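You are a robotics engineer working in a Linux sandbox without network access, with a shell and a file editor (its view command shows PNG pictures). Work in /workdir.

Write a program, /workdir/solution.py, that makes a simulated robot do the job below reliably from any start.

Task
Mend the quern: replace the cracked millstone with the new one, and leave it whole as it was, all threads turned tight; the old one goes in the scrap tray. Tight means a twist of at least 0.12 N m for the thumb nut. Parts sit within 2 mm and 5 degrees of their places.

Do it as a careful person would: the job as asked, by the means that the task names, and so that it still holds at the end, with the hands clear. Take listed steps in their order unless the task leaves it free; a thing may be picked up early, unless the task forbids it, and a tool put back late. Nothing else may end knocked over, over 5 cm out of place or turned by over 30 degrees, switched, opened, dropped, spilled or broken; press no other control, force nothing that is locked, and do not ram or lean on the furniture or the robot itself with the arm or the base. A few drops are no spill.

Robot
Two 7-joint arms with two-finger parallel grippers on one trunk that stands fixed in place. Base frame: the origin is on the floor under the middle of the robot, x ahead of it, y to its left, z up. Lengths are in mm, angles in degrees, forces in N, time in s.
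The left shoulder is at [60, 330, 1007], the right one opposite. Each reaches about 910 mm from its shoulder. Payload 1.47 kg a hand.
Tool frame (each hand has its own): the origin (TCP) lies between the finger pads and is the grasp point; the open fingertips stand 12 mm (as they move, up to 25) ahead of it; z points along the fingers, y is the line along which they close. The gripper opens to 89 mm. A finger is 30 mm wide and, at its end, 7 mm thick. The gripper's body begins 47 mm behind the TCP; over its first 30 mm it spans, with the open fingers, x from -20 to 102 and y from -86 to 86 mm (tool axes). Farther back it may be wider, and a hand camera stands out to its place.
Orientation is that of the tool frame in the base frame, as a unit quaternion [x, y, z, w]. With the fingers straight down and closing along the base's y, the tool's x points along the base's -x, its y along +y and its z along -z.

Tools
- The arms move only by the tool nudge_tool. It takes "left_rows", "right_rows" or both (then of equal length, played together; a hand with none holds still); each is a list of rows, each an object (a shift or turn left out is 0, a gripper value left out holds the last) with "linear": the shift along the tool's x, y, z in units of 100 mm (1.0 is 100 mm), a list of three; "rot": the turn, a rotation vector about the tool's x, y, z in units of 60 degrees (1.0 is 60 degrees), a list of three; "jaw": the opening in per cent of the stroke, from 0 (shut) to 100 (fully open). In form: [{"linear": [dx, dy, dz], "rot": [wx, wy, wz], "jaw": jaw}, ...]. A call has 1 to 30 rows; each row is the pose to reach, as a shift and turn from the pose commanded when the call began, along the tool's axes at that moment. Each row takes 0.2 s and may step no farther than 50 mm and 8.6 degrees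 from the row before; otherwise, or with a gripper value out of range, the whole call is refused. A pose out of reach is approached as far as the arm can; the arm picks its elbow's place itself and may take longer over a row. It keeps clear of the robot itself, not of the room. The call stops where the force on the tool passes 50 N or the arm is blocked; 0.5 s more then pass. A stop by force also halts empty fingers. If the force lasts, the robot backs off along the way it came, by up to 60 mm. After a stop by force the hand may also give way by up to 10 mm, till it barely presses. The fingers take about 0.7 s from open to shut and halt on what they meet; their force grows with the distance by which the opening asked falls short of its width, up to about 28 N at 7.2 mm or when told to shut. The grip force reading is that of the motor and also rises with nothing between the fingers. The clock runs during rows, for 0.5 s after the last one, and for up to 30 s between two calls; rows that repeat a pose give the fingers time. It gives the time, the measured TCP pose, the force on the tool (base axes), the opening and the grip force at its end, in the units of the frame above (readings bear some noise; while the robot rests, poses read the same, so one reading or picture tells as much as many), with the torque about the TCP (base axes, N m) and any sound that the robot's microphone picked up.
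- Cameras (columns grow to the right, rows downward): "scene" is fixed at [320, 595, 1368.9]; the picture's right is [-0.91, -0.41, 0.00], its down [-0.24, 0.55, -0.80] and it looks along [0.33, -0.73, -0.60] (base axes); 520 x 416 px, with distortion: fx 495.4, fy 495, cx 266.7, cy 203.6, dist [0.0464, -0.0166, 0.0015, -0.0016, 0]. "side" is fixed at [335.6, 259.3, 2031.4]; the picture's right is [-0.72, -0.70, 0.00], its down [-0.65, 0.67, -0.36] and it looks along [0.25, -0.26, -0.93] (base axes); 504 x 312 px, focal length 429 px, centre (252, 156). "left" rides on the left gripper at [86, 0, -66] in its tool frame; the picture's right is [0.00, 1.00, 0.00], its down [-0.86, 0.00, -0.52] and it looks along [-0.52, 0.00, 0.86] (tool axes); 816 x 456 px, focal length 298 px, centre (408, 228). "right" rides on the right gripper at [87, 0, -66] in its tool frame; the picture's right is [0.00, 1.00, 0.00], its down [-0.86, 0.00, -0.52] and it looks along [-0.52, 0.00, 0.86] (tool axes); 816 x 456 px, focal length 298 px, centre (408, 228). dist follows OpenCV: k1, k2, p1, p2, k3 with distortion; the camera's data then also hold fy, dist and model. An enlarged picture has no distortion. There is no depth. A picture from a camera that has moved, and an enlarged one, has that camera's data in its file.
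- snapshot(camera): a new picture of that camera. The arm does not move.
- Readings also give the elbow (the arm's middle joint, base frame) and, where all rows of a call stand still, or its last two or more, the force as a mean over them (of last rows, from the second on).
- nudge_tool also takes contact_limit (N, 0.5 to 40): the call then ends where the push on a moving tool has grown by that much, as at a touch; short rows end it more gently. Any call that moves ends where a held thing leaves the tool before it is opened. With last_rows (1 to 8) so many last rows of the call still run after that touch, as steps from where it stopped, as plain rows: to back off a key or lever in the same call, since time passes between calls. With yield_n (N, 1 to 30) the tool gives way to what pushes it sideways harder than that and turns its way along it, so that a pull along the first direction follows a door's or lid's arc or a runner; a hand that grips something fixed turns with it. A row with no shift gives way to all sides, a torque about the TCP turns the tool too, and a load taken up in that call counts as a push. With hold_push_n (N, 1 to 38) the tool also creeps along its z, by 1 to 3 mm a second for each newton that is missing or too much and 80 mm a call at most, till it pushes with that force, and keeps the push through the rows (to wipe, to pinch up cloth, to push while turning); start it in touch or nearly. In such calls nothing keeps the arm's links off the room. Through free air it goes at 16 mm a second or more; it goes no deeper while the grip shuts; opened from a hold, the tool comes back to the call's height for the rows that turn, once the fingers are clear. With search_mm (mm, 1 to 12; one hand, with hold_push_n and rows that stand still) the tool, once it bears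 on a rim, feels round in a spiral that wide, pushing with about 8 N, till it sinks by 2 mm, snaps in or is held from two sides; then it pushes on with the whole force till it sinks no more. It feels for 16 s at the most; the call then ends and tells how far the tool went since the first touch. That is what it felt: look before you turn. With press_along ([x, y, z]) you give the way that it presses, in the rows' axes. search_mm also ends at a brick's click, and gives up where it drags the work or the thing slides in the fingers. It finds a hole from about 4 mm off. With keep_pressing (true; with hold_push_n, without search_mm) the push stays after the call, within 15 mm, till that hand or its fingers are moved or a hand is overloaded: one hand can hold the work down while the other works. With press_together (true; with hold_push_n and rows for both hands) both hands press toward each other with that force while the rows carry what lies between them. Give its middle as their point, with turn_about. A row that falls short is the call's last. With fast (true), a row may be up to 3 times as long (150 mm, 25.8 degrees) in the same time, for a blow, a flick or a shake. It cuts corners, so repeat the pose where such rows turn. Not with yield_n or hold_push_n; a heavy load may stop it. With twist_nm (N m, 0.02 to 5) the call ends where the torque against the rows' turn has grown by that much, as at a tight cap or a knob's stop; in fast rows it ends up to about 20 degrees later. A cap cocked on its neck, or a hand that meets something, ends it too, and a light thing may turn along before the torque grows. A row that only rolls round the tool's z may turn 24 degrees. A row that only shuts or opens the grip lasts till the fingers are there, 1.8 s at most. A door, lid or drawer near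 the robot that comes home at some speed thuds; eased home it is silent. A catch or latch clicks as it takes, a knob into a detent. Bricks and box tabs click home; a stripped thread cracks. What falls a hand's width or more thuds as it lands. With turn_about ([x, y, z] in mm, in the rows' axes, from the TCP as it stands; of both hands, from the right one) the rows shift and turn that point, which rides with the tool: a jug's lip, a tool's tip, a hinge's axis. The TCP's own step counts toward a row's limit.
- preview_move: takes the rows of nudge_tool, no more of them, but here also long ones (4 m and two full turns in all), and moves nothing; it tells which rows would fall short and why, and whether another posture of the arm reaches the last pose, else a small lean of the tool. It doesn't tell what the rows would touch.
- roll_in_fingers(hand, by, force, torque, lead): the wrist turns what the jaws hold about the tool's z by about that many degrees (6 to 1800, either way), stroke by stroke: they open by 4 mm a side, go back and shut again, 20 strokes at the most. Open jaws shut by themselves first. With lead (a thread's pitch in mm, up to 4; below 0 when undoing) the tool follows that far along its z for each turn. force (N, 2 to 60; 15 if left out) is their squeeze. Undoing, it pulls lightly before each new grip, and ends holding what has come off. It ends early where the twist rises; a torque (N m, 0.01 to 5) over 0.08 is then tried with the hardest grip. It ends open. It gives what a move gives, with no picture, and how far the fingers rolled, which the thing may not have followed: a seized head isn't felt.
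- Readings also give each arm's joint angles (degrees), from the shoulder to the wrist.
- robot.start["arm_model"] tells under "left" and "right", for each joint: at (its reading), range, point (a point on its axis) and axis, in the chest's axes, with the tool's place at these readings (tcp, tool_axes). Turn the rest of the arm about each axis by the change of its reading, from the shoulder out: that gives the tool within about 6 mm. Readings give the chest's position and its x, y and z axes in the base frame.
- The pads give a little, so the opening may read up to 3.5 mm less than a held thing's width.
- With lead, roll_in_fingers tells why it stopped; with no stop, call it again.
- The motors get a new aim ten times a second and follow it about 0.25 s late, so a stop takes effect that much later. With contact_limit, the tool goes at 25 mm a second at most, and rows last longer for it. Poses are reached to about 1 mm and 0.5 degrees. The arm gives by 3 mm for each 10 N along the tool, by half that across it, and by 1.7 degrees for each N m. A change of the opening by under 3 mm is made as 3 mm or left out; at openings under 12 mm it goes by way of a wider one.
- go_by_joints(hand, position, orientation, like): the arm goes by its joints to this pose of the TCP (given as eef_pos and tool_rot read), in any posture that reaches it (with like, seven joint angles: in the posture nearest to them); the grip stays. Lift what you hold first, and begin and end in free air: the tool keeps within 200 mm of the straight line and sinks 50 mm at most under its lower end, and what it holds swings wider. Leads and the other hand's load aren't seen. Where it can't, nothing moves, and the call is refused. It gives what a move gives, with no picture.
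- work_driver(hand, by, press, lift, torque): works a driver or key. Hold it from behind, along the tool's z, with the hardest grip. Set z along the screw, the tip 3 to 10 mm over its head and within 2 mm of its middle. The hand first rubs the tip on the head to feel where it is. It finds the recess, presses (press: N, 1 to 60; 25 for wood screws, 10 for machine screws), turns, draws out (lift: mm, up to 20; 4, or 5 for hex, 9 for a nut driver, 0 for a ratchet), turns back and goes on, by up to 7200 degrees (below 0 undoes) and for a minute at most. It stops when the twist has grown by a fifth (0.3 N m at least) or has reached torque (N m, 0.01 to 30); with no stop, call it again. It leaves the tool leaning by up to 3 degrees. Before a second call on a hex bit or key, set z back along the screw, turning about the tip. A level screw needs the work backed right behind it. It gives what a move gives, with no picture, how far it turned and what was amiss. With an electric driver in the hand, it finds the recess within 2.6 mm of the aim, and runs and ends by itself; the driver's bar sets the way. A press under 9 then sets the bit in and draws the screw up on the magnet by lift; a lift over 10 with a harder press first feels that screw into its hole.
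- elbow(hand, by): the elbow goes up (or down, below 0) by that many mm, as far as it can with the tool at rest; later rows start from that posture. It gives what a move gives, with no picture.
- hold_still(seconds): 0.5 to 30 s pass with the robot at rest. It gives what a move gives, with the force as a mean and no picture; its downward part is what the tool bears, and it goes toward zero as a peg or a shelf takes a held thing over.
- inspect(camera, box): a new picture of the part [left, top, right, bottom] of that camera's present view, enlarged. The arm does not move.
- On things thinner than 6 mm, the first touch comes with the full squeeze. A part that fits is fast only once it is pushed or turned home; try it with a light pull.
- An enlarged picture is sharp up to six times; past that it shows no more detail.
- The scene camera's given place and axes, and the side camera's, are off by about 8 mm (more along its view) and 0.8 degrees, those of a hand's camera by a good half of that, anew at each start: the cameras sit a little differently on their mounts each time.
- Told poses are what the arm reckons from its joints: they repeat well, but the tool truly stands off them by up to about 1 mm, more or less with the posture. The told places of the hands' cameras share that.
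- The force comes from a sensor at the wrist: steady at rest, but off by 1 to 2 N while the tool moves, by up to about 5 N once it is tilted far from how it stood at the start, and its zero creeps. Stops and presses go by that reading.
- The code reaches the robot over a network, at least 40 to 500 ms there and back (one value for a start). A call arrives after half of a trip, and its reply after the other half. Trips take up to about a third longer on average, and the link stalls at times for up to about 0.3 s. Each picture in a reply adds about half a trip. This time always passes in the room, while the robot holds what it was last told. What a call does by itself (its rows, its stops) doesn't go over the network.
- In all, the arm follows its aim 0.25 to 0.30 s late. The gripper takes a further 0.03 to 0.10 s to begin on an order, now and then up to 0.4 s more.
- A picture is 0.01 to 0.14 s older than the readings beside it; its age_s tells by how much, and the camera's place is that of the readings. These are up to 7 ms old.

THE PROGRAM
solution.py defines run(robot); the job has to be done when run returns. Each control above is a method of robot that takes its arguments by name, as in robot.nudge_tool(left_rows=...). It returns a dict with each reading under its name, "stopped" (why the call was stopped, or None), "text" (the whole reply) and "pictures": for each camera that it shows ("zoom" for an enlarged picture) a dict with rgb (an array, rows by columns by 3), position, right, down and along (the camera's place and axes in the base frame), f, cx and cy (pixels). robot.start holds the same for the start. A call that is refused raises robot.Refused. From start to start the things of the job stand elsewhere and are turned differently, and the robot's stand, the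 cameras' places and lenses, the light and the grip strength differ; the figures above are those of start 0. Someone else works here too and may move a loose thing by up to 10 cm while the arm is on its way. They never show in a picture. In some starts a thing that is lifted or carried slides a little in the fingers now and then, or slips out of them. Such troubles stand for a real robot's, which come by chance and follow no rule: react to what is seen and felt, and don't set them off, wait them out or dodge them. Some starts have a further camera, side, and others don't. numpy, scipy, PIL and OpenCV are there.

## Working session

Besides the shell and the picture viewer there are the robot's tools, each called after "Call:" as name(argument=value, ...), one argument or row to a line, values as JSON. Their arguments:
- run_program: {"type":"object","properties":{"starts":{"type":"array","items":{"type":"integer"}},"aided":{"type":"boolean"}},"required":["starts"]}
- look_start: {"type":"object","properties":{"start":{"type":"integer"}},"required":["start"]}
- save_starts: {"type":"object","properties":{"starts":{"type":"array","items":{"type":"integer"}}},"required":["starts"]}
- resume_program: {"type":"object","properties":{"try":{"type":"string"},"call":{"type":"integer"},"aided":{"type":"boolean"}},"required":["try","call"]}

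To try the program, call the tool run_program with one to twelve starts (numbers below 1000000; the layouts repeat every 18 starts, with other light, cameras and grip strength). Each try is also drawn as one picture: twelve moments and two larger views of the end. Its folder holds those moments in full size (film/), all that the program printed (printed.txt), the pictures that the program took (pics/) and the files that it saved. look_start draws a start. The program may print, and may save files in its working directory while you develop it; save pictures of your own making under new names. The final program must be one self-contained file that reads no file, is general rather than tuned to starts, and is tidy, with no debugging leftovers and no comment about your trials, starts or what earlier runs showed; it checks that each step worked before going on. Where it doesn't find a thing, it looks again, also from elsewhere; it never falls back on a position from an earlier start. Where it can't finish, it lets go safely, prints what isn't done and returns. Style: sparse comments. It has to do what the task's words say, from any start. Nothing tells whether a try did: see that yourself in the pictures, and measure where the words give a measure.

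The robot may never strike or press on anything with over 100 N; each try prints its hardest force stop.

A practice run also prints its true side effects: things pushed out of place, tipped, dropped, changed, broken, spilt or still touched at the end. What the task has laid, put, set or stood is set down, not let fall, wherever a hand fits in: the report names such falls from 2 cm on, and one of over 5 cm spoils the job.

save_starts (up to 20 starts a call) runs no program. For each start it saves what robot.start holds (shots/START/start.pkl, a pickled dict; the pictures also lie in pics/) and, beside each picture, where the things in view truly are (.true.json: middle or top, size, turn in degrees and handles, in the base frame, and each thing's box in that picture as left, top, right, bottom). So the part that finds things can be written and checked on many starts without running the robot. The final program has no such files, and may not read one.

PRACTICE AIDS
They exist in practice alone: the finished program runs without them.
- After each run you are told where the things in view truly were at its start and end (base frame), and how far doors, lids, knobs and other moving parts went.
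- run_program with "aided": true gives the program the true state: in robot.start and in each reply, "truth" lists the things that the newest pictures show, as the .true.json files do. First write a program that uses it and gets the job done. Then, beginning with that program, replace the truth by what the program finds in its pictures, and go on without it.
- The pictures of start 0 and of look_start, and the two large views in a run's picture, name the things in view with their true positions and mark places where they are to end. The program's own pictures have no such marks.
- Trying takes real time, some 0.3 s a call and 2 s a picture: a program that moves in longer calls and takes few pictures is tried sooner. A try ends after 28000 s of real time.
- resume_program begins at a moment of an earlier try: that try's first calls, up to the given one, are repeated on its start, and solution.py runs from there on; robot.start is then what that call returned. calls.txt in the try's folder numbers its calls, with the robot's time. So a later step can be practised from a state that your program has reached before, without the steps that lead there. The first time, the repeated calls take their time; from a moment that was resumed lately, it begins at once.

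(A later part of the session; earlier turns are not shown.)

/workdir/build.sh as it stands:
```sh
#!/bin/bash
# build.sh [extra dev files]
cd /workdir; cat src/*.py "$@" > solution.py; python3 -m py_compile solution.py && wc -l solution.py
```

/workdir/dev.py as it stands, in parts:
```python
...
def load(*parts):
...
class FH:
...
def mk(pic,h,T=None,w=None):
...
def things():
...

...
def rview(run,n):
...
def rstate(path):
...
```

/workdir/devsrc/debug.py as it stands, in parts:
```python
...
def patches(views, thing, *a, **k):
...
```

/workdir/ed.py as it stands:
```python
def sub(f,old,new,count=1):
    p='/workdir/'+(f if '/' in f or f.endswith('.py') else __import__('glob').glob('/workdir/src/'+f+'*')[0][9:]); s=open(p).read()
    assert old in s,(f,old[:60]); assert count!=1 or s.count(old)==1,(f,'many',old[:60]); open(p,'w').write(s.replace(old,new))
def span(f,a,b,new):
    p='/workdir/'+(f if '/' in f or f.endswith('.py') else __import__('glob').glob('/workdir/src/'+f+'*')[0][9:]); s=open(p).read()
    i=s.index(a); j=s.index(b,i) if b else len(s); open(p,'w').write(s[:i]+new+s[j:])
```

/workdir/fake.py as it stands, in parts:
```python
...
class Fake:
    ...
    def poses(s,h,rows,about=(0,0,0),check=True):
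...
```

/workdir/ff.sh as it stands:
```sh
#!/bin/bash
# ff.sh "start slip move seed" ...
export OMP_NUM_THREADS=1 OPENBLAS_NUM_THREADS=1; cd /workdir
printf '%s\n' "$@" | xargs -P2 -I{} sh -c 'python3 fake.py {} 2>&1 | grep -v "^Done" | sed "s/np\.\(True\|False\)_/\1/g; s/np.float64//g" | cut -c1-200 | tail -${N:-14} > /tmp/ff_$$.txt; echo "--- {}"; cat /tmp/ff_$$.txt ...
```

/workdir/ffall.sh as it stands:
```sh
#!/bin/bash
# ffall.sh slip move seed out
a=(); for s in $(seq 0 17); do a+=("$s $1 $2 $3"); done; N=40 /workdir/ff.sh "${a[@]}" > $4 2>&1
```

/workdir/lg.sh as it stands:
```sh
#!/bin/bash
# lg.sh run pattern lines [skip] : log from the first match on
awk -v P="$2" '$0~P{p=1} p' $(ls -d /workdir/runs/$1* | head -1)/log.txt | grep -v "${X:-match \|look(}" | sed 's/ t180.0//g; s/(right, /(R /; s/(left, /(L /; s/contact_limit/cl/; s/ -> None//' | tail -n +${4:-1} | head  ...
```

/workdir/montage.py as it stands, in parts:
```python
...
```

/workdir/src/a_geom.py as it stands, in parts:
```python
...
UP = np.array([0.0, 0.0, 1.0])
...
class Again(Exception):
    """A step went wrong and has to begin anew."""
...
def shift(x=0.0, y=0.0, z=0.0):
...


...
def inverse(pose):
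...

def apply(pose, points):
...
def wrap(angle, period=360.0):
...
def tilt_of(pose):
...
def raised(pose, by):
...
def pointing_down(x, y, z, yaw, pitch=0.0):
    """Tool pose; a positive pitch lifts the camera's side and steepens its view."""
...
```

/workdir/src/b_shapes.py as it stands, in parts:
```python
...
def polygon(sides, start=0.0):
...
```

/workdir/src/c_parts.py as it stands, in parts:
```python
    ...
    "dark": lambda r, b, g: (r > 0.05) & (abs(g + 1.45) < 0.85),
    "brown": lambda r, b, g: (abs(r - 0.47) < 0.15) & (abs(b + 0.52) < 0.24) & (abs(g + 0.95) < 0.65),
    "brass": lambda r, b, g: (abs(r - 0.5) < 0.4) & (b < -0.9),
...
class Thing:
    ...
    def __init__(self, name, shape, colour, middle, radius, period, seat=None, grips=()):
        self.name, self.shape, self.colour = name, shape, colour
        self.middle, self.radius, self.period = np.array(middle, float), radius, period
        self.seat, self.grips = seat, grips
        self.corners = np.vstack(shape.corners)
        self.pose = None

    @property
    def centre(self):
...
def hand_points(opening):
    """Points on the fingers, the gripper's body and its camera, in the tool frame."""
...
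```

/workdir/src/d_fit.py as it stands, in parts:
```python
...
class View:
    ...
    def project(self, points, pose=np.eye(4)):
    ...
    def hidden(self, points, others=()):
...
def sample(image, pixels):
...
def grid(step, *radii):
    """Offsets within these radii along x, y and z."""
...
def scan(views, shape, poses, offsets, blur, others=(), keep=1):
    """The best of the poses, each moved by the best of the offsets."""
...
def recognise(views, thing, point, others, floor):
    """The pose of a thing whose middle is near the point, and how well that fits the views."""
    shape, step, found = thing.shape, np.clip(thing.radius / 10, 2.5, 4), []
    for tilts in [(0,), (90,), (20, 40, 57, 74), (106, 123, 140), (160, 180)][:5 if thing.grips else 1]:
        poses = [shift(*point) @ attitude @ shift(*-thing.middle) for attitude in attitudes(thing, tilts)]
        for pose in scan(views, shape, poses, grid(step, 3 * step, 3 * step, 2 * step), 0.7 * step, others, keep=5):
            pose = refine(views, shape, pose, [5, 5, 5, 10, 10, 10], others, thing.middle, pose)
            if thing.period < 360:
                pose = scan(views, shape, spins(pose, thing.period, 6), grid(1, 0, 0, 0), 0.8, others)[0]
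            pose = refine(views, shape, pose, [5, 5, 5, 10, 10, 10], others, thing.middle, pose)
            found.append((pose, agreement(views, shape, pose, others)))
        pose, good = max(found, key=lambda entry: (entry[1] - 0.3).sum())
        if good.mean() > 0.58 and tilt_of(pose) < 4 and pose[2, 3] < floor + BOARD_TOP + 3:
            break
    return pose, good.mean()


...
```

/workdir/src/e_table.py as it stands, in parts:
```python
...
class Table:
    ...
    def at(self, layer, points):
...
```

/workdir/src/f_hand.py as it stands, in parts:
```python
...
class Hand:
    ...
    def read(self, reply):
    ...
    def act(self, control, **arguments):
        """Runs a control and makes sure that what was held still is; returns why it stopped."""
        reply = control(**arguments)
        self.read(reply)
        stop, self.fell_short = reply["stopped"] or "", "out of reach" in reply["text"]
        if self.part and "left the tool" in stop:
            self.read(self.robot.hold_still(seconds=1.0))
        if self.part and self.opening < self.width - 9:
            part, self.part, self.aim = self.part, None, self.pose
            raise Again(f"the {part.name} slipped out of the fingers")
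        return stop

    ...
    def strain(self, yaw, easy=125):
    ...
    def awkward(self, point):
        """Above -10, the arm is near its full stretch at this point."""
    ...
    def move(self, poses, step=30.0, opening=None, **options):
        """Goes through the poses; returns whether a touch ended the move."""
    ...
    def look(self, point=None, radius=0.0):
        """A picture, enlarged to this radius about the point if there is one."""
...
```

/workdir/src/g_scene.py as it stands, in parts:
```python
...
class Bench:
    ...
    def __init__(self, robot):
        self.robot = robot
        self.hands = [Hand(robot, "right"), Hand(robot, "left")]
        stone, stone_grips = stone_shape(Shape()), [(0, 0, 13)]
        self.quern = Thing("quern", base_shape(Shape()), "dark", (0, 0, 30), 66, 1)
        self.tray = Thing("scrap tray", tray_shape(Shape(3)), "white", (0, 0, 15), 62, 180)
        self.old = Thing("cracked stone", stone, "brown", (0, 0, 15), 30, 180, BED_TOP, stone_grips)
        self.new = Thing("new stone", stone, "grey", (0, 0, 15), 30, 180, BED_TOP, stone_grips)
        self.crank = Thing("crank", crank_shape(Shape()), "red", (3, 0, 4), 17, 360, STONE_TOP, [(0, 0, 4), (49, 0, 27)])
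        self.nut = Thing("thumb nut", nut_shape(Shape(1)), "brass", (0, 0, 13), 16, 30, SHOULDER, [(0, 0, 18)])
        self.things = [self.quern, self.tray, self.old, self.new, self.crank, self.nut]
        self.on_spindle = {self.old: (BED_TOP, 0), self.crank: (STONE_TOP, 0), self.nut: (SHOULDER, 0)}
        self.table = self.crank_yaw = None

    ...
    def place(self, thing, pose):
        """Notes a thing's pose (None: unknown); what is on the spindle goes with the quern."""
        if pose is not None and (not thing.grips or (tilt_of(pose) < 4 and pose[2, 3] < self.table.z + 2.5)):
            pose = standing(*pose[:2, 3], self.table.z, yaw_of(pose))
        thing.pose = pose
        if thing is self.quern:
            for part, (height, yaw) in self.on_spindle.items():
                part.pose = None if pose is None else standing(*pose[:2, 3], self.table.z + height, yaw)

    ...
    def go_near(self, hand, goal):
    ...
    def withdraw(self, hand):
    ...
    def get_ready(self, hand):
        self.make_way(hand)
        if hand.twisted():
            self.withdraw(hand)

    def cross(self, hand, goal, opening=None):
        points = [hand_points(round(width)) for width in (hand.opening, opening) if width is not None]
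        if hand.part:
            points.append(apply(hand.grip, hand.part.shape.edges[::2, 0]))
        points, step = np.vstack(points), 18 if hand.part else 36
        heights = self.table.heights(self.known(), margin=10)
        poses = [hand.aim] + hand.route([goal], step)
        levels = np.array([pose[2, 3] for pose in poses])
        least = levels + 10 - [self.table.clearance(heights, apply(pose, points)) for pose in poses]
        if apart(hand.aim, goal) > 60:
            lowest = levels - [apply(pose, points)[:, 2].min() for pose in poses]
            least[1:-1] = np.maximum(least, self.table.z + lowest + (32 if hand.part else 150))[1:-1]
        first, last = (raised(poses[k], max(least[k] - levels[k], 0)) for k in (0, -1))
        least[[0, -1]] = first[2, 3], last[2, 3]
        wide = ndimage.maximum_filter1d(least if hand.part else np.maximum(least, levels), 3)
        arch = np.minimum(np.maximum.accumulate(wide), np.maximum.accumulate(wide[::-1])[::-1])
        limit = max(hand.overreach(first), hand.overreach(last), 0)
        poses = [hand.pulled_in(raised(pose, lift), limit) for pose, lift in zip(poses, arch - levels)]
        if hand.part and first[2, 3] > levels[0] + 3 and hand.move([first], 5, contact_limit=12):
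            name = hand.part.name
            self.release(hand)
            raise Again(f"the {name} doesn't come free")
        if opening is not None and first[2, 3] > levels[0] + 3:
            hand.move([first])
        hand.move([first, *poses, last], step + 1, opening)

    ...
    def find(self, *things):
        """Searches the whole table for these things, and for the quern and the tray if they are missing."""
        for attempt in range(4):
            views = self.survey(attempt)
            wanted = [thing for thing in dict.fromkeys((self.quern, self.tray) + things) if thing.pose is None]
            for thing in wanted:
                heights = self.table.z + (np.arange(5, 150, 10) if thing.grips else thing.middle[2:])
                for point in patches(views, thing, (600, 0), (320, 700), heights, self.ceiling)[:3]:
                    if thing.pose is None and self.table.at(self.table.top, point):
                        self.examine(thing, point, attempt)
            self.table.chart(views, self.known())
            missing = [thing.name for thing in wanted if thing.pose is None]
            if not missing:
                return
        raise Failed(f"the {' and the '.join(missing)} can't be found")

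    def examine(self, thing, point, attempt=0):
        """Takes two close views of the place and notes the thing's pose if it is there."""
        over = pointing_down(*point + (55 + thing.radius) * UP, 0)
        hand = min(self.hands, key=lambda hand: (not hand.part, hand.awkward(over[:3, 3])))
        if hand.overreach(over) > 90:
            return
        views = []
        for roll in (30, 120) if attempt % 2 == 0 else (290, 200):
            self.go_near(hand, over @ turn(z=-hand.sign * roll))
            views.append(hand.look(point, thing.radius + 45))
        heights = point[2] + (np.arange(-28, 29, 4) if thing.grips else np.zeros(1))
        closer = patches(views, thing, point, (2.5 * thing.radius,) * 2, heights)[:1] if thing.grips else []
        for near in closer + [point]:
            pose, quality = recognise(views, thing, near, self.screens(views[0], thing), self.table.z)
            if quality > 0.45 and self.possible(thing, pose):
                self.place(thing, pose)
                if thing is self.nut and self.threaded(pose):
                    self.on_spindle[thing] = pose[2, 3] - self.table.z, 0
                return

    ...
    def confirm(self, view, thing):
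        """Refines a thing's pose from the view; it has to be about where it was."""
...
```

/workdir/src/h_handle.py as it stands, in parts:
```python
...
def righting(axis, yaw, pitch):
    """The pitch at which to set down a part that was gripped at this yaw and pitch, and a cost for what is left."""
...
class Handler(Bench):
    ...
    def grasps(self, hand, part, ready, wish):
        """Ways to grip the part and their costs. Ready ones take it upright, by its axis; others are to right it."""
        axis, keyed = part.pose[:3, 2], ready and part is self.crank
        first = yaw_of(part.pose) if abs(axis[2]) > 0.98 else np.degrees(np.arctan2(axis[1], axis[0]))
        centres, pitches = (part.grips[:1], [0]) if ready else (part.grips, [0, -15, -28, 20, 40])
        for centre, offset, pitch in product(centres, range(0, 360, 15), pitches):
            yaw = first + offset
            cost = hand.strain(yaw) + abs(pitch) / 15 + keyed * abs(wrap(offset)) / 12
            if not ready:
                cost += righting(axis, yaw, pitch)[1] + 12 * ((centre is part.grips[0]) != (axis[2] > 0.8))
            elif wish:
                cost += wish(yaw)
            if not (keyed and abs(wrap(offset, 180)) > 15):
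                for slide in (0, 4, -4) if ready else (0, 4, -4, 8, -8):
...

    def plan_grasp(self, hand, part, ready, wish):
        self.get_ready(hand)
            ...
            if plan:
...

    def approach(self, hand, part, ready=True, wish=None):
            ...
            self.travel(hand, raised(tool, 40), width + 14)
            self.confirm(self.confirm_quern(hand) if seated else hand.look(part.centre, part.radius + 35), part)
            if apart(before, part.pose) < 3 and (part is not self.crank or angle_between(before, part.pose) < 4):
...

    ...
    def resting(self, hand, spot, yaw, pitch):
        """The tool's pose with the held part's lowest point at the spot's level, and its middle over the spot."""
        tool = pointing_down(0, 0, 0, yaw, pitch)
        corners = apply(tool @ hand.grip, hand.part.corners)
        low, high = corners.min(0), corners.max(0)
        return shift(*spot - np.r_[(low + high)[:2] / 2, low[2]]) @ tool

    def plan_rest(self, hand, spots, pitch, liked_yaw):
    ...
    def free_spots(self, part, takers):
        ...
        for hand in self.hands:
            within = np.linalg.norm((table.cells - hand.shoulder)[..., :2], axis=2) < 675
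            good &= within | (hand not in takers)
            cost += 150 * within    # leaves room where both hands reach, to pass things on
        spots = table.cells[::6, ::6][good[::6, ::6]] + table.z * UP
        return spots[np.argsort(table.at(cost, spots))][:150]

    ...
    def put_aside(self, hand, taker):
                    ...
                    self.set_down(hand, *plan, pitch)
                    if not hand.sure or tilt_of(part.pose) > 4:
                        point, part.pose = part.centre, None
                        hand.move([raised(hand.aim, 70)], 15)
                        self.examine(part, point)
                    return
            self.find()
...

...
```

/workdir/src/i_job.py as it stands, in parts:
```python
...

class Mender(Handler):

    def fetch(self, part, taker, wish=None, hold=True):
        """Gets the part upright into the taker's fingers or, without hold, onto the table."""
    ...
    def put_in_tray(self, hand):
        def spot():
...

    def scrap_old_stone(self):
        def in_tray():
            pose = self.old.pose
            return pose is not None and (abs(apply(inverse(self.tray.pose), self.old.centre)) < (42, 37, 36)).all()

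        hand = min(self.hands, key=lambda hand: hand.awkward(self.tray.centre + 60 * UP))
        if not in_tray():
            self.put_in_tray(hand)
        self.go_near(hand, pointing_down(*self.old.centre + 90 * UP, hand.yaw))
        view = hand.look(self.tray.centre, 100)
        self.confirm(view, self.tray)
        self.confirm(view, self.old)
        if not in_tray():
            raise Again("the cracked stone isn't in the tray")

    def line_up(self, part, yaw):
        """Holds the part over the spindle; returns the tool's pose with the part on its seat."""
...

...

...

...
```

View /workdir/v/a.png

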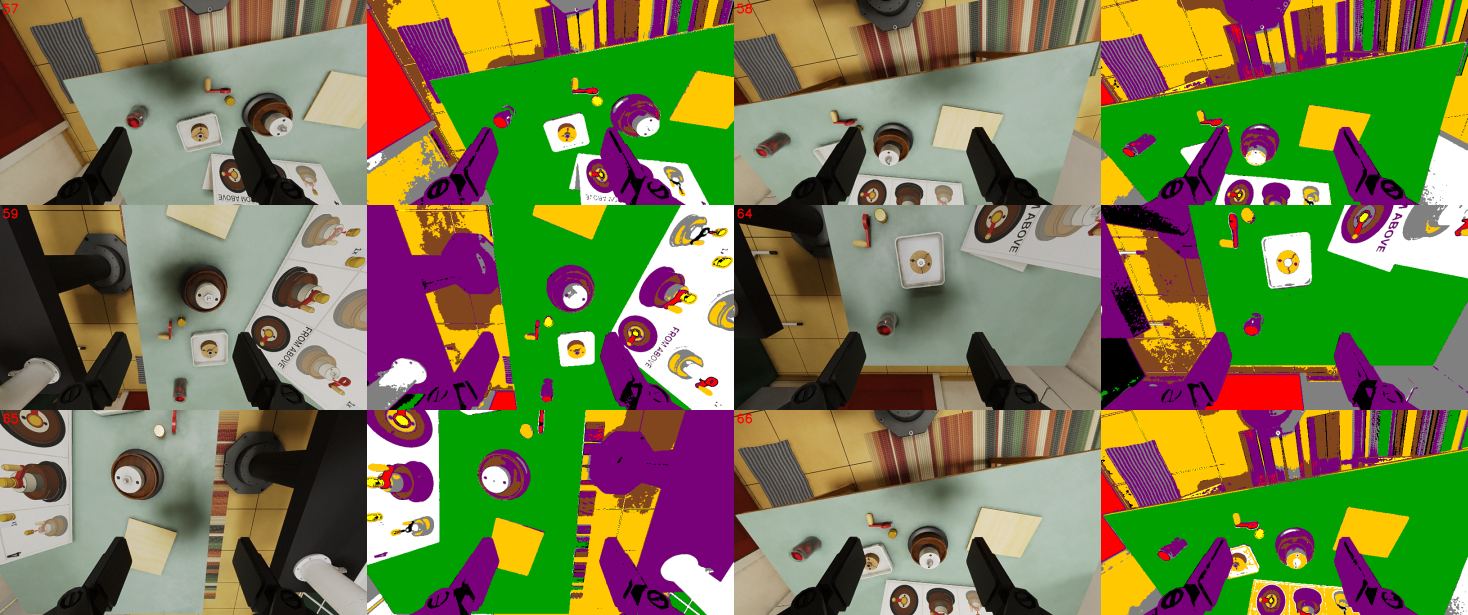

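```bash
cd /workdir && cat > t_old.py <<'E'
from dev import *
import re
T=things()
for run in sorted(glob.glob('runs/012_start*')):
    name=run.split('/')[1]+'/'; st=rstate(sorted(glob.glob(run+'/state_*fit_crank*'))[0]); P=st['poses']['cracked stone']; N=st['poses']['new stone']
    log=open(run+'/log.txt').read(); n0=int(re.findall(r'confirm\(view(\d+), cracked stone',log)[1]); out=[]; outs=[]; nw=[]
    for f in sorted(glob.glob(run+'/view_*.pkl'))[n0-1:]:
        d=pickle.load(open(f,'rb')); h=FH(); h.mount,h.camera,h.opening,h.table_tint=d['mount'],d['camera'],d['opening'],d['tint']
        v=mk(dict(d['pic'],rgb=cv2.imdecode(d['png'],1)[:,:,::-1]),h)
        for lst,pts in((out,np.c_[polygon(24)*15,np.full(24,24)]),(outs,np.c_[polygon(24)*29.1,np.full(24,14)])):
            w=apply(P,pts); w=w[~v.hidden(w,[(T['old'].shape,P),(T['tray'].shape,st['poses']['scrap tray']),(T['quern'].shape,st['poses']['quern'])])]
            if len(w)>5: lst.append(np.median(sample(v.tints-h.table_tint,v.project(w)),0))
    print(name,'top',np.min(out,0).round(2),np.max(out,0).round(2),'side',np.median(outs,0).round(2) if outs else '')
E
python3 t_old.py; python3 - <<'E'
import os; os.chdir('/workdir')
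from dev import *
T=things()
for ns in ((57,58,59),(64,65,66),(71,72,73)):
    vs=[rview('012_start17',n) for n in ns]
    for rad in (17,12):
        T['crank'].radius=rad
        print(ns,rad,[p.round().tolist() for p in patches(vs,T['crank'],(600,0),(320,700),740+np.arange(5,50,10))[:8]])
E
```

```text
012_start1/ top [ 0.21 -0.56 -1.44] [ 0.51 -0.34 -0.12] side [ 0.39 -0.44 -1.18]
012_start13/ top [ 0.34 -0.5  -1.47] [ 0.56 -0.42 -0.14] side [ 0.46 -0.39 -1.32]
012_start15/ top [ 0.36 -0.62 -2.13] [ 1.3  -0.23 -0.06] side [ 0.44 -0.39 -1.2 ]
012_start17/ top [ 0.27 -0.51 -0.81] [ 0.47 -0.34  0.07] side [ 0.39 -0.41 -0.86]
012_start2/ top [ 0.36 -0.45 -1.42] [ 0.52 -0.43 -0.16] side [ 0.44 -0.39 -1.14]
012_start22/ top [ 0.32 -0.46 -1.4 ] [ 0.53 -0.39 -0.14] side [ 0.45 -0.4  -1.09]
012_start32/ top [ 0.28 -0.52 -1.31] [ 0.51 -0.4  -0.1 ] side [ 0.43 -0.43 -1.11]
012_start6/ top [ 0.32 -0.64 -1.61] [ 0.57 -0.36 -0.1 ] side [ 0.45 -0.4  -1.05]
(57, 58, 59) 17 [[596.0, -434.0, 785.0], [311.0, -616.0, 785.0], [634.0, -497.0, 745.0], [553.0, -633.0, 775.0], [562.0, -123.0, 755.0], [434.0, -446.0, 745.0], [579.0, -701.0, 745.0], [494.0, -633.0, 765.0]]
(57, 58, 59) 12 [[603.0, -435.0, 785.0], [561.0, -120.0, 755.0], [558.0, -159.0, 755.0], [300.0, -612.0, 785.0], [564.0, -651.0, 755.0], [864.0, -153.0, 785.0], [552.0, -618.0, 785.0], [438.0, -459.0, 745.0]]
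(64, 65, 66) 17 [[481.0, -582.0, 755.0], [477.0, -536.0, 785.0], [583.0, -412.0, 785.0], [434.0, -527.0, 765.0], [434.0, -557.0, 745.0], [634.0, -472.0, 745.0], [562.0, -128.0, 745.0], [570.0, -604.0, 785.0]]
(64, 65, 66) 12 [[561.0, -123.0, 755.0], [471.0, -564.0, 765.0], [435.0, -510.0, 745.0], [435.0, -534.0, 765.0], [432.0, -471.0, 775.0], [606.0, -423.0, 785.0], [582.0, -414.0, 775.0], [726.0, -612.0, 775.0]]
(71, 72, 73) 17 [[562.0, -123.0, 765.0], [630.0, -701.0, 745.0], [583.0, -416.0, 785.0], [566.0, -455.0, 755.0], [532.0, -701.0, 745.0], [417.0, -633.0, 785.0], [383.0, -701.0, 745.0], [447.0, -574.0, 755.0]]
(71, 72, 73) 12 [[561.0, -120.0, 765.0], [636.0, -699.0, 745.0], [588.0, -411.0, 785.0], [444.0, -573.0, 745.0], [411.0, -636.0, 785.0], [393.0, -669.0, 765.0], [465.0, -534.0, 775.0], [378.0, -699.0, 755.0]]
```

```bash
cd /workdir && python3 - <<'E'
from ed import *
sub('c','(abs(r - 0.47) < 0.15) & (abs(b + 0.52) < 0.24) & (abs(g + 0.95) < 0.65)','(abs(r - 0.44) < 0.18) & (abs(b + 0.5) < 0.24) & (abs(g + 0.75) < 0.9)')
sub('c','''        self.pose = None

''','''        self.pose, self.last_seen = None, np.zeros(3)

''')
sub('g','"red", (3, 0, 4), 17,','"red", (3, 0, 4), 13,')
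sub('g','thing.radius + 45))','thing.radius + 48))')
sub('h','part.radius + 35)','part.radius + 38)')
sub('g','''        thing.pose = pose
        if thing is self.quern:''','''        if thing.pose is not None:
            thing.last_seen = thing.centre
        thing.pose = pose
        if thing is self.quern:''')
sub('f','''            part, self.part, self.aim = self.part, None, self.pose
''','''            part, self.part, self.aim = self.part, None, self.pose
            part.last_seen = self.pose[:3, 3]
''')
sub('g','''                for point in patches(views, thing, (600, 0), (320, 700), heights, self.ceiling)[:3]:
                    if thing.pose is None and self.table.at(self.table.top, point):
                        self.examine(thing, point, attempt)
''','''                points = patches(views, thing, (600, 0), (320, 700), heights, self.ceiling)
                points = [point for point in points if self.table.at(self.table.top, point)][:8]
                for point in sorted(points, key=lambda point: np.hypot(*(point - thing.last_seen)[:2]) > 130)[:3]:
                    if thing.pose is None:
                        self.examine(thing, point, attempt)
''')
sub('h','''                        point, part.pose = part.centre, None
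                        hand.move([raised(hand.aim, 70)], 15)
                        self.examine(part, point)
''','''                        self.place(part, None)
                        hand.move([raised(hand.aim, 70)], 15)
                        self.examine(part, part.last_seen)
''')
sub('i','''                self.withdraw(hand)
''','''                self.cross(hand, pointing_down(400, hand.sign * 330, self.table.z + 320, hand.sign * 30))
''')
E
./build.sh devsrc/debug.py; ./ffall.sh 0.025 0.003 2 /tmp/slip2.txt; cat /tmp/slip2.txt
```

```text
1623 solution.py
Still running in the background as job /tmp/bash_jobs.1000/5b61001f3b21 (pid 5179).
```

```bash
cat /tmp/slip2.txt | sed 's/{.*yaw/ yaw/' | cut -c1-140
```

```text
--- 0 0.025 0.003 2
   [55] MOVED tray
   [226] SLIP nut
   [226] nut fell 13, tilt 90 -> 92
Trying again: the thumb nut slipped out of the fingers.
   [275] nut fell -0, tilt 92 -> 92
   [362] SLIP old
   [362] old fell 31, tilt 0 -> 0
Trying again: the cracked stone slipped out of the fingers.
   [364] COLLISION with old [ 704. -202.  788.]
Trying again: the right hand was stopped on its way.
   [419] SLIP new
   [419] new fell -2, tilt 180 -> 157
Trying again: the new stone slipped out of the fingers.
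   [464] new fell -0, tilt 90 -> 90
   [498] new fell -0, tilt 90 -> 90
   [531] new fell -0, tilt 90 -> 90
   [564] new fell -0, tilt 90 -> 90
   [598] new fell -0, tilt 90 -> 90
   [630] new fell -0, tilt 90 -> 90
   [664] new fell -0, tilt 90 -> 90
   [697] new fell -0, tilt 90 -> 90
Stopped: the new stone can't be got upright. Not done: fit the new stone; fit the crank; screw the thumb nut tight; see that the cracked sto
VERDICT 0 FAIL  yaw': (-0.0), 't': 715}
--- 1 0.025 0.003 2
   [78] MOVED new
   [354] SLIP crank
   [354] crank fell 35, tilt 0 -> 0
Trying again: the crank slipped out of the fingers.
VERDICT 1 OK  yaw': (0.3), 't': 581}
--- 3 0.025 0.003 2
   [324] MOVED nut
Trying again: the thumb nut isn't where it was.
VERDICT 3 OK  yaw': (-0.0), 't': 560}
--- 4 0.025 0.003 2
   [227] SLIP nut
   [227] nut fell 11, tilt 180 -> 180
Trying again: the thumb nut slipped out of the fingers.
   [265] SLIP nut
   [265] nut fell 11, tilt 180 -> 180
Trying again: the thumb nut slipped out of the fingers.
   [310] nut fell -0, tilt 180 -> 180
   [340] nut fell -0, tilt 180 -> 180
   [369] nut fell -0, tilt 180 -> 180
   [399] nut fell -0, tilt 180 -> 180
   [428] nut fell -0, tilt 180 -> 180
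   [458] nut fell -0, tilt 180 -> 180
   [487] nut fell -0, tilt 180 -> 180
   [517] nut fell -0, tilt 180 -> 180
Stopped: the thumb nut can't be got upright. Not done: take off the thumb nut; take off the crank; put the cracked stone in the scrap tray; 
VERDICT 4 FAIL  yaw': (0.0), 't': 534}
--- 5 0.025 0.003 2
VERDICT 5 OK  yaw': (-0.7), 't': 527}
--- 2 0.025 0.003 2
   [225] SLIP nut
   [225] nut fell 35, tilt 0 -> 0
Trying again: the thumb nut slipped out of the fingers.
   [289] SLIP old
   [289] old fell 2, tilt 90 -> 90
Trying again: the cracked stone slipped out of the fingers.
   [359] SLIP new
Trying again: the new stone slipped out of the fingers.
   [400] SLIP new
   [400] new fell -49, tilt 90 -> 90
Trying again: the new stone slipped out of the fingers.
   [514] SLIP crank
   [514] crank fell 35, tilt 0 -> 0
Trying again: the crank slipped out of the fingers.
   [555] SLIP crank
   [555] crank fell -43, tilt 90 -> 80
Trying again: the crank slipped out of the fingers.
   [595] SLIP crank
   [595] crank fell -8, tilt 180 -> 80
Trying again: the crank slipped out of the fingers.
   [702] SLIP crank
   [702] crank fell 18, tilt 90 -> 80
Trying again: the crank slipped out of the fingers.
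   [718] MOVED nut
   [743] SLIP crank
   [743] crank fell -16, tilt 90 -> 80
Trying again: the crank slipped out of the fingers.
   [793] SLIP crank
   [793] crank fell 35, tilt 0 -> 0
Trying again: the crank slipped out of the fingers.
   [810] MOVED crank
Trying again: the thumb nut isn't where it was.
   [1006] SLIP nut
   [1006] nut fell 17, tilt 0 -> 0
Trying again: the thumb nut slipped out of the fingers.
VERDICT 2 FAIL  yaw': (-0.3), 't': 1194}
--- 6 0.025 0.003 2
   [81] MOVED tray
   [249] SLIP crank
   [249] crank fell 35, tilt 0 -> 0
Trying again: the crank slipped out of the fingers.
   [372] MOVED tray
Stopped: the crank can't be found. Not done: take off the crank; put the cracked stone in the scrap tray; fit the new stone; fit the crank; 
VERDICT 6 FAIL  yaw': (77.3), 't': 409}
--- 8 0.025 0.003 2
   [28] MOVED new
   [297] SLIP new
   [297] new fell -59, tilt 180 -> 157
Trying again: the new stone slipped out of the fingers.
   [346] new fell -0, tilt 90 -> 90
   [410] SLIP new
   [410] new fell 6, tilt 90 -> 90
Trying again: the new stone slipped out of the fingers.
   [471] SLIP new
   [471] new fell 35, tilt 0 -> 0
Trying again: the new stone slipped out of the fingers.
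   [549] SLIP crank
   [549] crank fell -23, tilt 180 -> 80
Trying again: the crank slipped out of the fingers.
VERDICT 8 OK  yaw': (0.1), 't': 833}
--- 9 0.025 0.003 2
   [104] MOVED tray
   [108] MOVED tray
   [228] SLIP nut
   [228] nut fell 21, tilt 90 -> 92
Trying again: the thumb nut slipped out of the fingers.
   [373] SLIP new
   [373] new fell 3, tilt 180 -> 157
Trying again: the new stone slipped out of the fingers.
   [416] new fell -0, tilt 157 -> 157
   [446] new fell -0, tilt 90 -> 90
   [478] new fell -0, tilt 90 -> 90
   [508] new fell -0, tilt 90 -> 90
   [539] new fell -0, tilt 90 -> 90
   [570] new fell -0, tilt 90 -> 90
   [601] new fell -0, tilt 90 -> 90
   [632] new fell -0, tilt 90 -> 90
Stopped: the new stone can't be got upright. Not done: fit the new stone; fit the crank; screw the thumb nut tight; see that the cracked sto
VERDICT 9 FAIL  yaw': (-0.0), 't': 650}
--- 10 0.025 0.003 2
   [218] SLIP nut
   [218] nut fell 35, tilt 0 -> 0
Trying again: the thumb nut slipped out of the fingers.
   [372] SLIP nut
   [372] nut fell 11, tilt 180 -> 180
Trying again: the thumb nut slipped out of the fingers.
   [424] nut fell -0, tilt 180 -> 180
   [460] nut fell -0, tilt 180 -> 180
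   [490] SLIP nut
   [490] nut fell 21, tilt 90 -> 92
Trying again: the thumb nut slipped out of the fingers.
   [537] SLIP nut
   [537] nut fell 11, tilt 180 -> 180
Trying again: the thumb nut slipped out of the fingers.
   [581] nut fell -0, tilt 180 -> 180
   [616] nut fell -0, tilt 180 -> 180
   [652] nut fell 0, tilt 180 -> 180
   [688] nut fell -0, tilt 180 -> 180
   [724] nut fell -0, tilt 180 -> 180
   [760] nut fell -0, tilt 180 -> 180
   [794] nut fell -0, tilt 180 -> 180
   [830] nut fell -0, tilt 180 -> 180
Stopped: the thumb nut can't be got upright. Not done: screw the thumb nut tight; see that the cracked stone is still in the tray.
VERDICT 10 FAIL  yaw': (-0.1), 't': 845}
--- 11 0.025 0.003 2
   [100] MOVED new
   [227] SLIP nut
   [227] nut fell 35, tilt 0 -> 0
Trying again: the thumb nut slipped out of the fingers.
   [289] SLIP old
   [289] old fell 31, tilt 0 -> 0
Trying again: the cracked stone slipped out of the fingers.
   [298] MOVED new
Trying again: the new stone isn't where it was.
VERDICT 11 OK  yaw': (-0.5), 't': 564}
```

```bash
cd /workdir; grep -A0 "VERDICT 2 " /tmp/slip2.txt; X="look(\|move(\|travel(\|match " W=170 ./lg.sh f6_2 "slipped" 26; echo; X="look(\|move(\|travel(\|match \|feel\|confirm(" W=170 ./lg.sh f4_2 "^ 29[0-9]" 22; echo;  X="look(\|move(\|travel(\|match \|feel\|confirm(" W=170 ./lg.sh f0_2 "^ 47[0-9]" 22
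```

```text
VERDICT 2 FAIL {'new': True, 'crank': True, 'nut': True, 'old': False, 'yaw': (-0.3), 't': 1194}
 250.4 #79       !! Again the crank slipped out of the fingers 
 250.4 #79  find(crank)
 250.4 #79   survey(0)
 262.5 #85    survey -> [view26 of 3] 
 262.5 #85   patches crank [[753.0, -182.0, 775.0]]
 262.5 #85   examine(crank, [752.8, -182.0, 774.7], 0)
 270.1 #89    patches crank [[785.0, -214.0, 747.0]]
 270.1 #89    recognise([view27, view28], crank, [785.2, -214.5, 746.7], [[shape, (519.8 -170.3 739.7 y-108.4 t0.0)] of 5], 739.71) -> [(795.3 -213.3 754.6 y-122.2 t92.3)
 270.1 #89    recognise([view27, view28], crank, [752.8, -182.0, 774.7], [[shape, (519.8 -170.3 739.7 y-108.4 t0.0)] of 5], 739.71) -> [(743.9 -186.8 774.5 y-26.2 t84.7),
 270.1 #89   survey(1)
 289.0 #97    survey -> [view31 of 3] 
 289.0 #97   patches crank [[785.0, -214.0, 745.0], [665.0, -169.0, 835.0], [626.0, -150.0, 875.0]]
 289.0 #97   examine(crank, [785.2, -214.5, 744.7], 1)
 307.4 #103   patches crank [[782.0, -214.0, 749.0]]
 307.4 #103   recognise([view32, view33], crank, [782.0, -214.5, 748.7], [[shape, (519.8 -170.3 739.7 y-108.4 t0.0)] of 5], 739.71) -> [(780.7 -221.5 755.4 y58.7 t84.4), 
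 307.4 #103   recognise([view32, view33], crank, [785.2, -214.5, 744.7], [[shape, (519.8 -170.3 739.7 y-108.4 t0.0)] of 5], 739.71) -> [(791.7 -227.5 750.9 y62.4 t84.5), 
 307.4 #103  examine(crank, [665.0, -169.0, 834.7], 1)
 315.6 #107   patches crank []
 315.6 #107   recognise([view34, view35], crank, [665.0, -169.0, 834.7], [[shape, (519.8 -170.3 739.7 y-108.4 t0.0)] of 5], 739.71) -> [(668.9 -161.4 843.3 y-147.3 t118.2
 315.6 #107  examine(crank, [626.0, -149.5, 874.7], 1)
 323.4 #111   patches crank []
 323.4 #111   recognise([view36, view37], crank, [626.0, -149.5, 874.7], [[shape, (519.8 -170.3 739.7 y-108.4 t0.0)] of 5], 739.71) -> [(627.7 -142.2 873.1 y-7.6 t119.9),
 323.4 #111  survey(2)
 340.2 #118   survey -> [view40 of 3] 
 340.2 #118  patches crank [[788.0, -218.0, 745.0], [688.0, -153.0, 835.0], [662.0, -136.0, 865.0]]
 340.2 #118  examine(crank, [788.5, -217.8, 744.7], 2)

 296.0 #103    approach -> 28 
 296.9 #104   set_jaws(R 0) at (722.9 -196.0 771.1 y-82.4 t152.0) w27.0 F[0, 0, 0] j[11, 0, 0, -57] 
 296.9 #104   pick -> True 
 296.9 #104  put_aside(R right)
 296.9 #104   free_spots(thumb nut, [right]) -> array(150, 3)  
 296.9 #104   plan_rest(R array(150, 3), 60.00, -130)  cpu 0.6
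 296.9 #105       preview_move would fall short
 296.9 #106       preview_move would fall short
 296.9 #107       preview_move would fall short
 296.9 #108   plan_rest(R array(150, 3), -28.00, -130) -> [[715.0, -260.0, 740.0], -90]  
 296.9 #108   set_down(R [715.0, -260.0, 740.0], -90, -28.00)
 302.9 #111    measure_grip(view34)
 302.9 #111     measure_grip grip (-3.0 0.1 -6.8 y-0.0 t152.1) sure True part (714.9 -259.5 778.2 y-90.0 t179.9) T[@303 [714.8, -259.4, 778.4] foot 0 y90 t180]
 307.0 #112        stop: the force on the tool changed by as much as was asked
 309.3 #113        stop: the force on the tool changed by as much as was asked
 309.3 #113    release(right)
 310.2 #114     set_jaws(R 41.00) at (715.3 -259.4 771.0 y-90.0 t152.0) w41.0 F[0, 0, 0] j[6, 0, 0, -49] 
 312.1 #115   examine(thumb nut, [715.5, -260.0, 750.6])
 320.3 #119    patches thumb nut [[715.0, -260.0, 755.0]]
 320.3 #119    recognise([view35, view36], thumb nut, [715.5, -260.0, 754.6], [[shape, (581.0 -29.0 830.0 y-92.0 t0.0)] of 5], 739.95) -> [(715.4 -259.8 763.8 y0.2), 0.83
 320.3 #119    possible(thumb nut, (715.4 -259.8 763.8 y0.2)) -> True  
 320.3 #119  pick(R thumb nut, False, None)

 476.1 #195      patches new stone [[596.0, 105.0, 773.0], [521.0, 172.0, 757.0]]
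 476.1 #195      recognise([view55, view56], new stone, [596.3, 104.6, 772.7], [[shape, (564.0 -169.8 739.9 y-10.9 t0.0)] of 5], 739.90) -> [(586.4 108.9 768.5 y-50.6 t90
 476.1 #195      possible(new stone, (586.4 108.9 768.5 y-50.6 t90.1)) -> True  
 476.1 #195    pick(L new stone, False, <lambda>)
 476.1 #195     approach(L new stone, False, <lambda>)
 476.1 #196      plan_grasp(L new stone, False, <lambda>) -> [(598.5 94.5 779.3 y130.1 t152.0), 58]  
 479.0 #198       confirm (586.2 109.2 768.5 y-50.7 t90.1) T[@479 [586.4, 108.8, 769.0] foot 0 y130 t90]
 484.4 #200      approach -> 58 
 485.3 #201     set_jaws(L 0) at (598.8 95.1 779.4 y130.1 t152.0) w56.9 F[0, 0, 0] j[24, 0, 0, -9] 
 485.3 #201     pick -> True 
 485.3 #201    put_aside(L left)
 485.3 #201     free_spots(new stone, [left]) -> array(89, 3)  
 485.3 #201     plan_rest(L array(89, 3), 60.00, 130)  
 485.3 #202     plan_rest(L array(89, 3), -28.00, 130) -> [[595.0, 100.0, 739.9], 130]  
 485.3 #202     set_down(L [595.0, 100.0, 739.9], 130, -28.00)
 489.1 #205      measure_grip(view58)
 489.1 #205       measure_grip grip (11.4 -0.1 -18.3 y-101.4 t62.1) sure True part (587.7 109.4 792.9 y-50.8 t90.1) T[@489 [587.7, 109.2, 793.2] foot 0 y130 t90]
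 494.6 #206          stop: the force on the tool changed by as much as was asked
 496.9 #207          stop: the force on the tool changed by as much as was asked
 496.9 #207      release(left)
 497.8 #208       set_jaws(L 70.90) at (599.3 95.1 779.2 y130.0 t152.0) w70.9 F[0, 0, 0] j[24, 0, 0, -9] 
 499.7 #209     examine(new stone, [597.0, 97.9, 768.4])
```

```bash
cd /workdir; sed -n '/--- 1[2-7]\|--- 7/,$p' /tmp/slip2.txt | grep -E "^---|VERDICT|Stopped|COLL" | sed 's/{.*yaw/ yaw/' | cut -c1-120; pkill -f fake.py; pkill xargs; python3 - <<'E'
from ed import *
sub('h','''        """The tool's pose with the held part's lowest point at the spot's level, and its middle over the spot."""
''','''        """The tool's pose with the held part on the spot, or just over it if the fingers touch down first."""
''')
sub('h','''        return shift(*spot - np.r_[(low + high)[:2] / 2, low[2]]) @ tool
''','''        bottom = np.clip(apply(tool, hand_points(hand.width))[:, 2].min(), low[2] - 9, low[2])
        return shift(*spot - np.r_[(low + high)[:2] / 2, bottom]) @ tool
''')
sub('h','if not hand.sure or tilt_of(part.pose) > 4:','if not hand.sure or part.pose[2, 3] != self.table.z:')
span('h','''            cost = hand.strain(yaw) + abs(pitch) / 15''','    def plan_grasp','''            cost, liked = hand.strain(yaw) + abs(pitch) / 15 + keyed * abs(wrap(offset)) / 12, 0
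            if not ready:
                release, left = righting(axis, yaw, pitch)
                cost, liked = cost + left + 12 * ((centre is part.grips[0]) != (axis[2] > 0.8)), 5 * (release > 30)
            elif wish:
                cost += wish(yaw)
            if not (keyed and abs(wrap(offset, 180)) > 15):
                for slide in (0, 4, -4) if ready else (0, 4, -4, 8, -8):
                    yield cost + abs(slide - liked), pointing_down(*apply(part.pose, centre), yaw, pitch) @ shift(x=slide)

''')
sub('h','''            within = np.linalg.norm((table.cells - hand.shoulder)[..., :2], axis=2) < 675
            good &= within | (hand not in takers)
            cost += 150 * within    # leaves room where both hands reach, to pass things on
''','''            far = np.linalg.norm((table.cells - hand.shoulder)[..., :2], axis=2)
            cost += 150 * (far < 675)    # leaves room where both hands reach, to pass things on
            if hand in takers:
                good &= far < 675
                cost += np.maximum(far - 580, 0)
''')
sub('g','''        first, last = (raised(poses[k]''','''            least[0] = max(least[0], min(levels[0] + 60 * (not hand.part), least[1]))
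        first, last = (raised(poses[k]''')
sub('d','''        for pose in scan(views, shape, poses, grid(step, 3 * step, 3 * step, 2 * step), 0.7 * step, others, keep=5):
''','''        offsets = grid(step, *step * np.array([3, 3, 2]) * (2 if tilts == (0,) else 1))
        for pose in scan(views, shape, poses, offsets, 0.7 * step, others, keep=5):
''')
span('i','    def scrap_old_stone(self):','    def line_up','''    def in_tray(self):
        pose = self.old.pose
        return pose is not None and (abs(apply(inverse(self.tray.pose), self.old.centre)) < (42, 37, 36)).all()

    def scrap_old_stone(self):
        hand = min(self.hands, key=lambda hand: hand.awkward(self.tray.centre + 60 * UP))
        if self.in_tray() and self.resets_left:    # it fell in: set it down properly, if it can be got at
            self.resets_left -= 1
        elif self.in_tray():
            return self.check_tray(hand)
        self.put_in_tray(hand)
        self.resets_left = 0
        self.check_tray(hand)

    def check_tray(self, hand):
        self.go_near(hand, pointing_down(*self.old.centre + 90 * UP, hand.yaw))
        view = hand.look(self.tray.centre, 100)
        self.confirm(view, self.tray)
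        self.confirm(view, self.old)
        if not self.in_tray():
            raise Again("the cracked stone isn't in the tray")

''')
span('i','    def scrap_old_stone(self):','    def line_up','''    def scrap_old_stone(self):
        hand = min(self.hands, key=lambda hand: hand.awkward(self.tray.centre + 60 * UP))
        self.resets_left -= self.in_tray()    # one that fell in is set down anew, if it can be got at
        if not self.in_tray() or self.resets_left >= 0:
            self.put_in_tray(hand)
            self.resets_left = 0
        self.go_near(hand, pointing_down(*self.old.centre + 90 * UP, hand.yaw))
        view = hand.look(self.tray.centre, 100)
        self.confirm(view, self.tray)
        self.confirm(view, self.old)
        if not self.in_tray():
            raise Again("the cracked stone isn't in the tray")

''')
sub('i','''class Mender(Handler):
''','''class Mender(Handler):
    resets_left = 3
''')
E
./build.sh devsrc/debug.py; N=30 ./ff.sh "0 0.025 0.003 2" "4 0.025 0.003 2" "6 0.025 0.003 2" "9 0.025 0.003 2" | sed 's/{.*yaw/ yaw/' | grep -v "^Trying again: the .* slipped"
```

```text
--- 7 0.025 0.003 2
   [400] COLLISION with crank [564. -43. 823.]
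   [497] COLLISION with crank [565. -42. 832.]
Stopped: the crank can't be found. Not done: take off the crank; put the cracked stone in the scrap tray; fit the new st
VERDICT 7 FAIL  yaw': (0.0), 't': 645}
1632 solution.py
--- 0 0.025 0.003 2
   [55] MOVED tray
   [226] SLIP nut
   [226] nut fell 13, tilt 90 -> 92
   [276] nut fell -0, tilt 92 -> 92
   [302] SLIP nut
   [302] nut fell 11, tilt 180 -> 180
   [345] nut fell -0, tilt 180 -> 180
   [383] nut fell -0, tilt 180 -> 180
   [421] nut fell -0, tilt 180 -> 180
   [459] nut fell -0, tilt 180 -> 180
   [497] nut fell -0, tilt 180 -> 180
   [536] nut fell -0, tilt 180 -> 180
   [573] nut fell -0, tilt 180 -> 180
   [612] nut fell -0, tilt 180 -> 180
Stopped: the thumb nut can't be got upright. Not done: take off the thumb nut; take off the crank; put the cracked stone in the scrap tray; fit the new stone; fit the crank; screw the thumb nut tight;
VERDICT 0 FAIL  yaw': (0.0), 't': 634}
--- 4 0.025 0.003 2
   [249] SLIP crank
   [263] MOVED new
VERDICT 4 OK  yaw': (-0.0), 't': 577}
--- 6 0.025 0.003 2
   [81] MOVED tray
   [275] SLIP old
   [275] old fell -52, tilt 180 -> 157
   [320] old fell -0, tilt 90 -> 90
   [409] SLIP new
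   [409] new fell 27, tilt 0 -> 0
VERDICT 6 OK  yaw': (-0.1), 't': 650}
--- 9 0.025 0.003 2
   [108] MOVED tray
   [228] SLIP nut
   [228] nut fell 21, tilt 90 -> 92
   [258] MOVED new
   [315] SLIP crank
   [315] crank fell 35, tilt 0 -> 0
Trying again: no hand can get at the new stone.
   [405] SLIP new
   [405] new fell -38, tilt 90 -> 90
   [523] SLIP crank
   [523] crank fell -8, tilt 180 -> 80
   [629] SLIP nut
   [629] nut fell 35, tilt 0 -> 0
   [691] SLIP nut
Trying again: no hand can get at the thumb nut.
Trying again: no hand can get at the thumb nut.
Trying again: no hand can get at the thumb nut.
Trying again: no hand can get at the thumb nut.
Trying again: no hand can get at the thumb nut.
Trying again: no hand can get at the thumb nut.
Trying again: no hand can get at the thumb nut.
Trying again: no hand can get at the thumb nut.
Stopped: too many things went wrong. Not done: screw the thumb nut tight; see that the cracked stone is still in the tray.
VERDICT 9 FAIL  yaw': (0.0), 't': 880}
```

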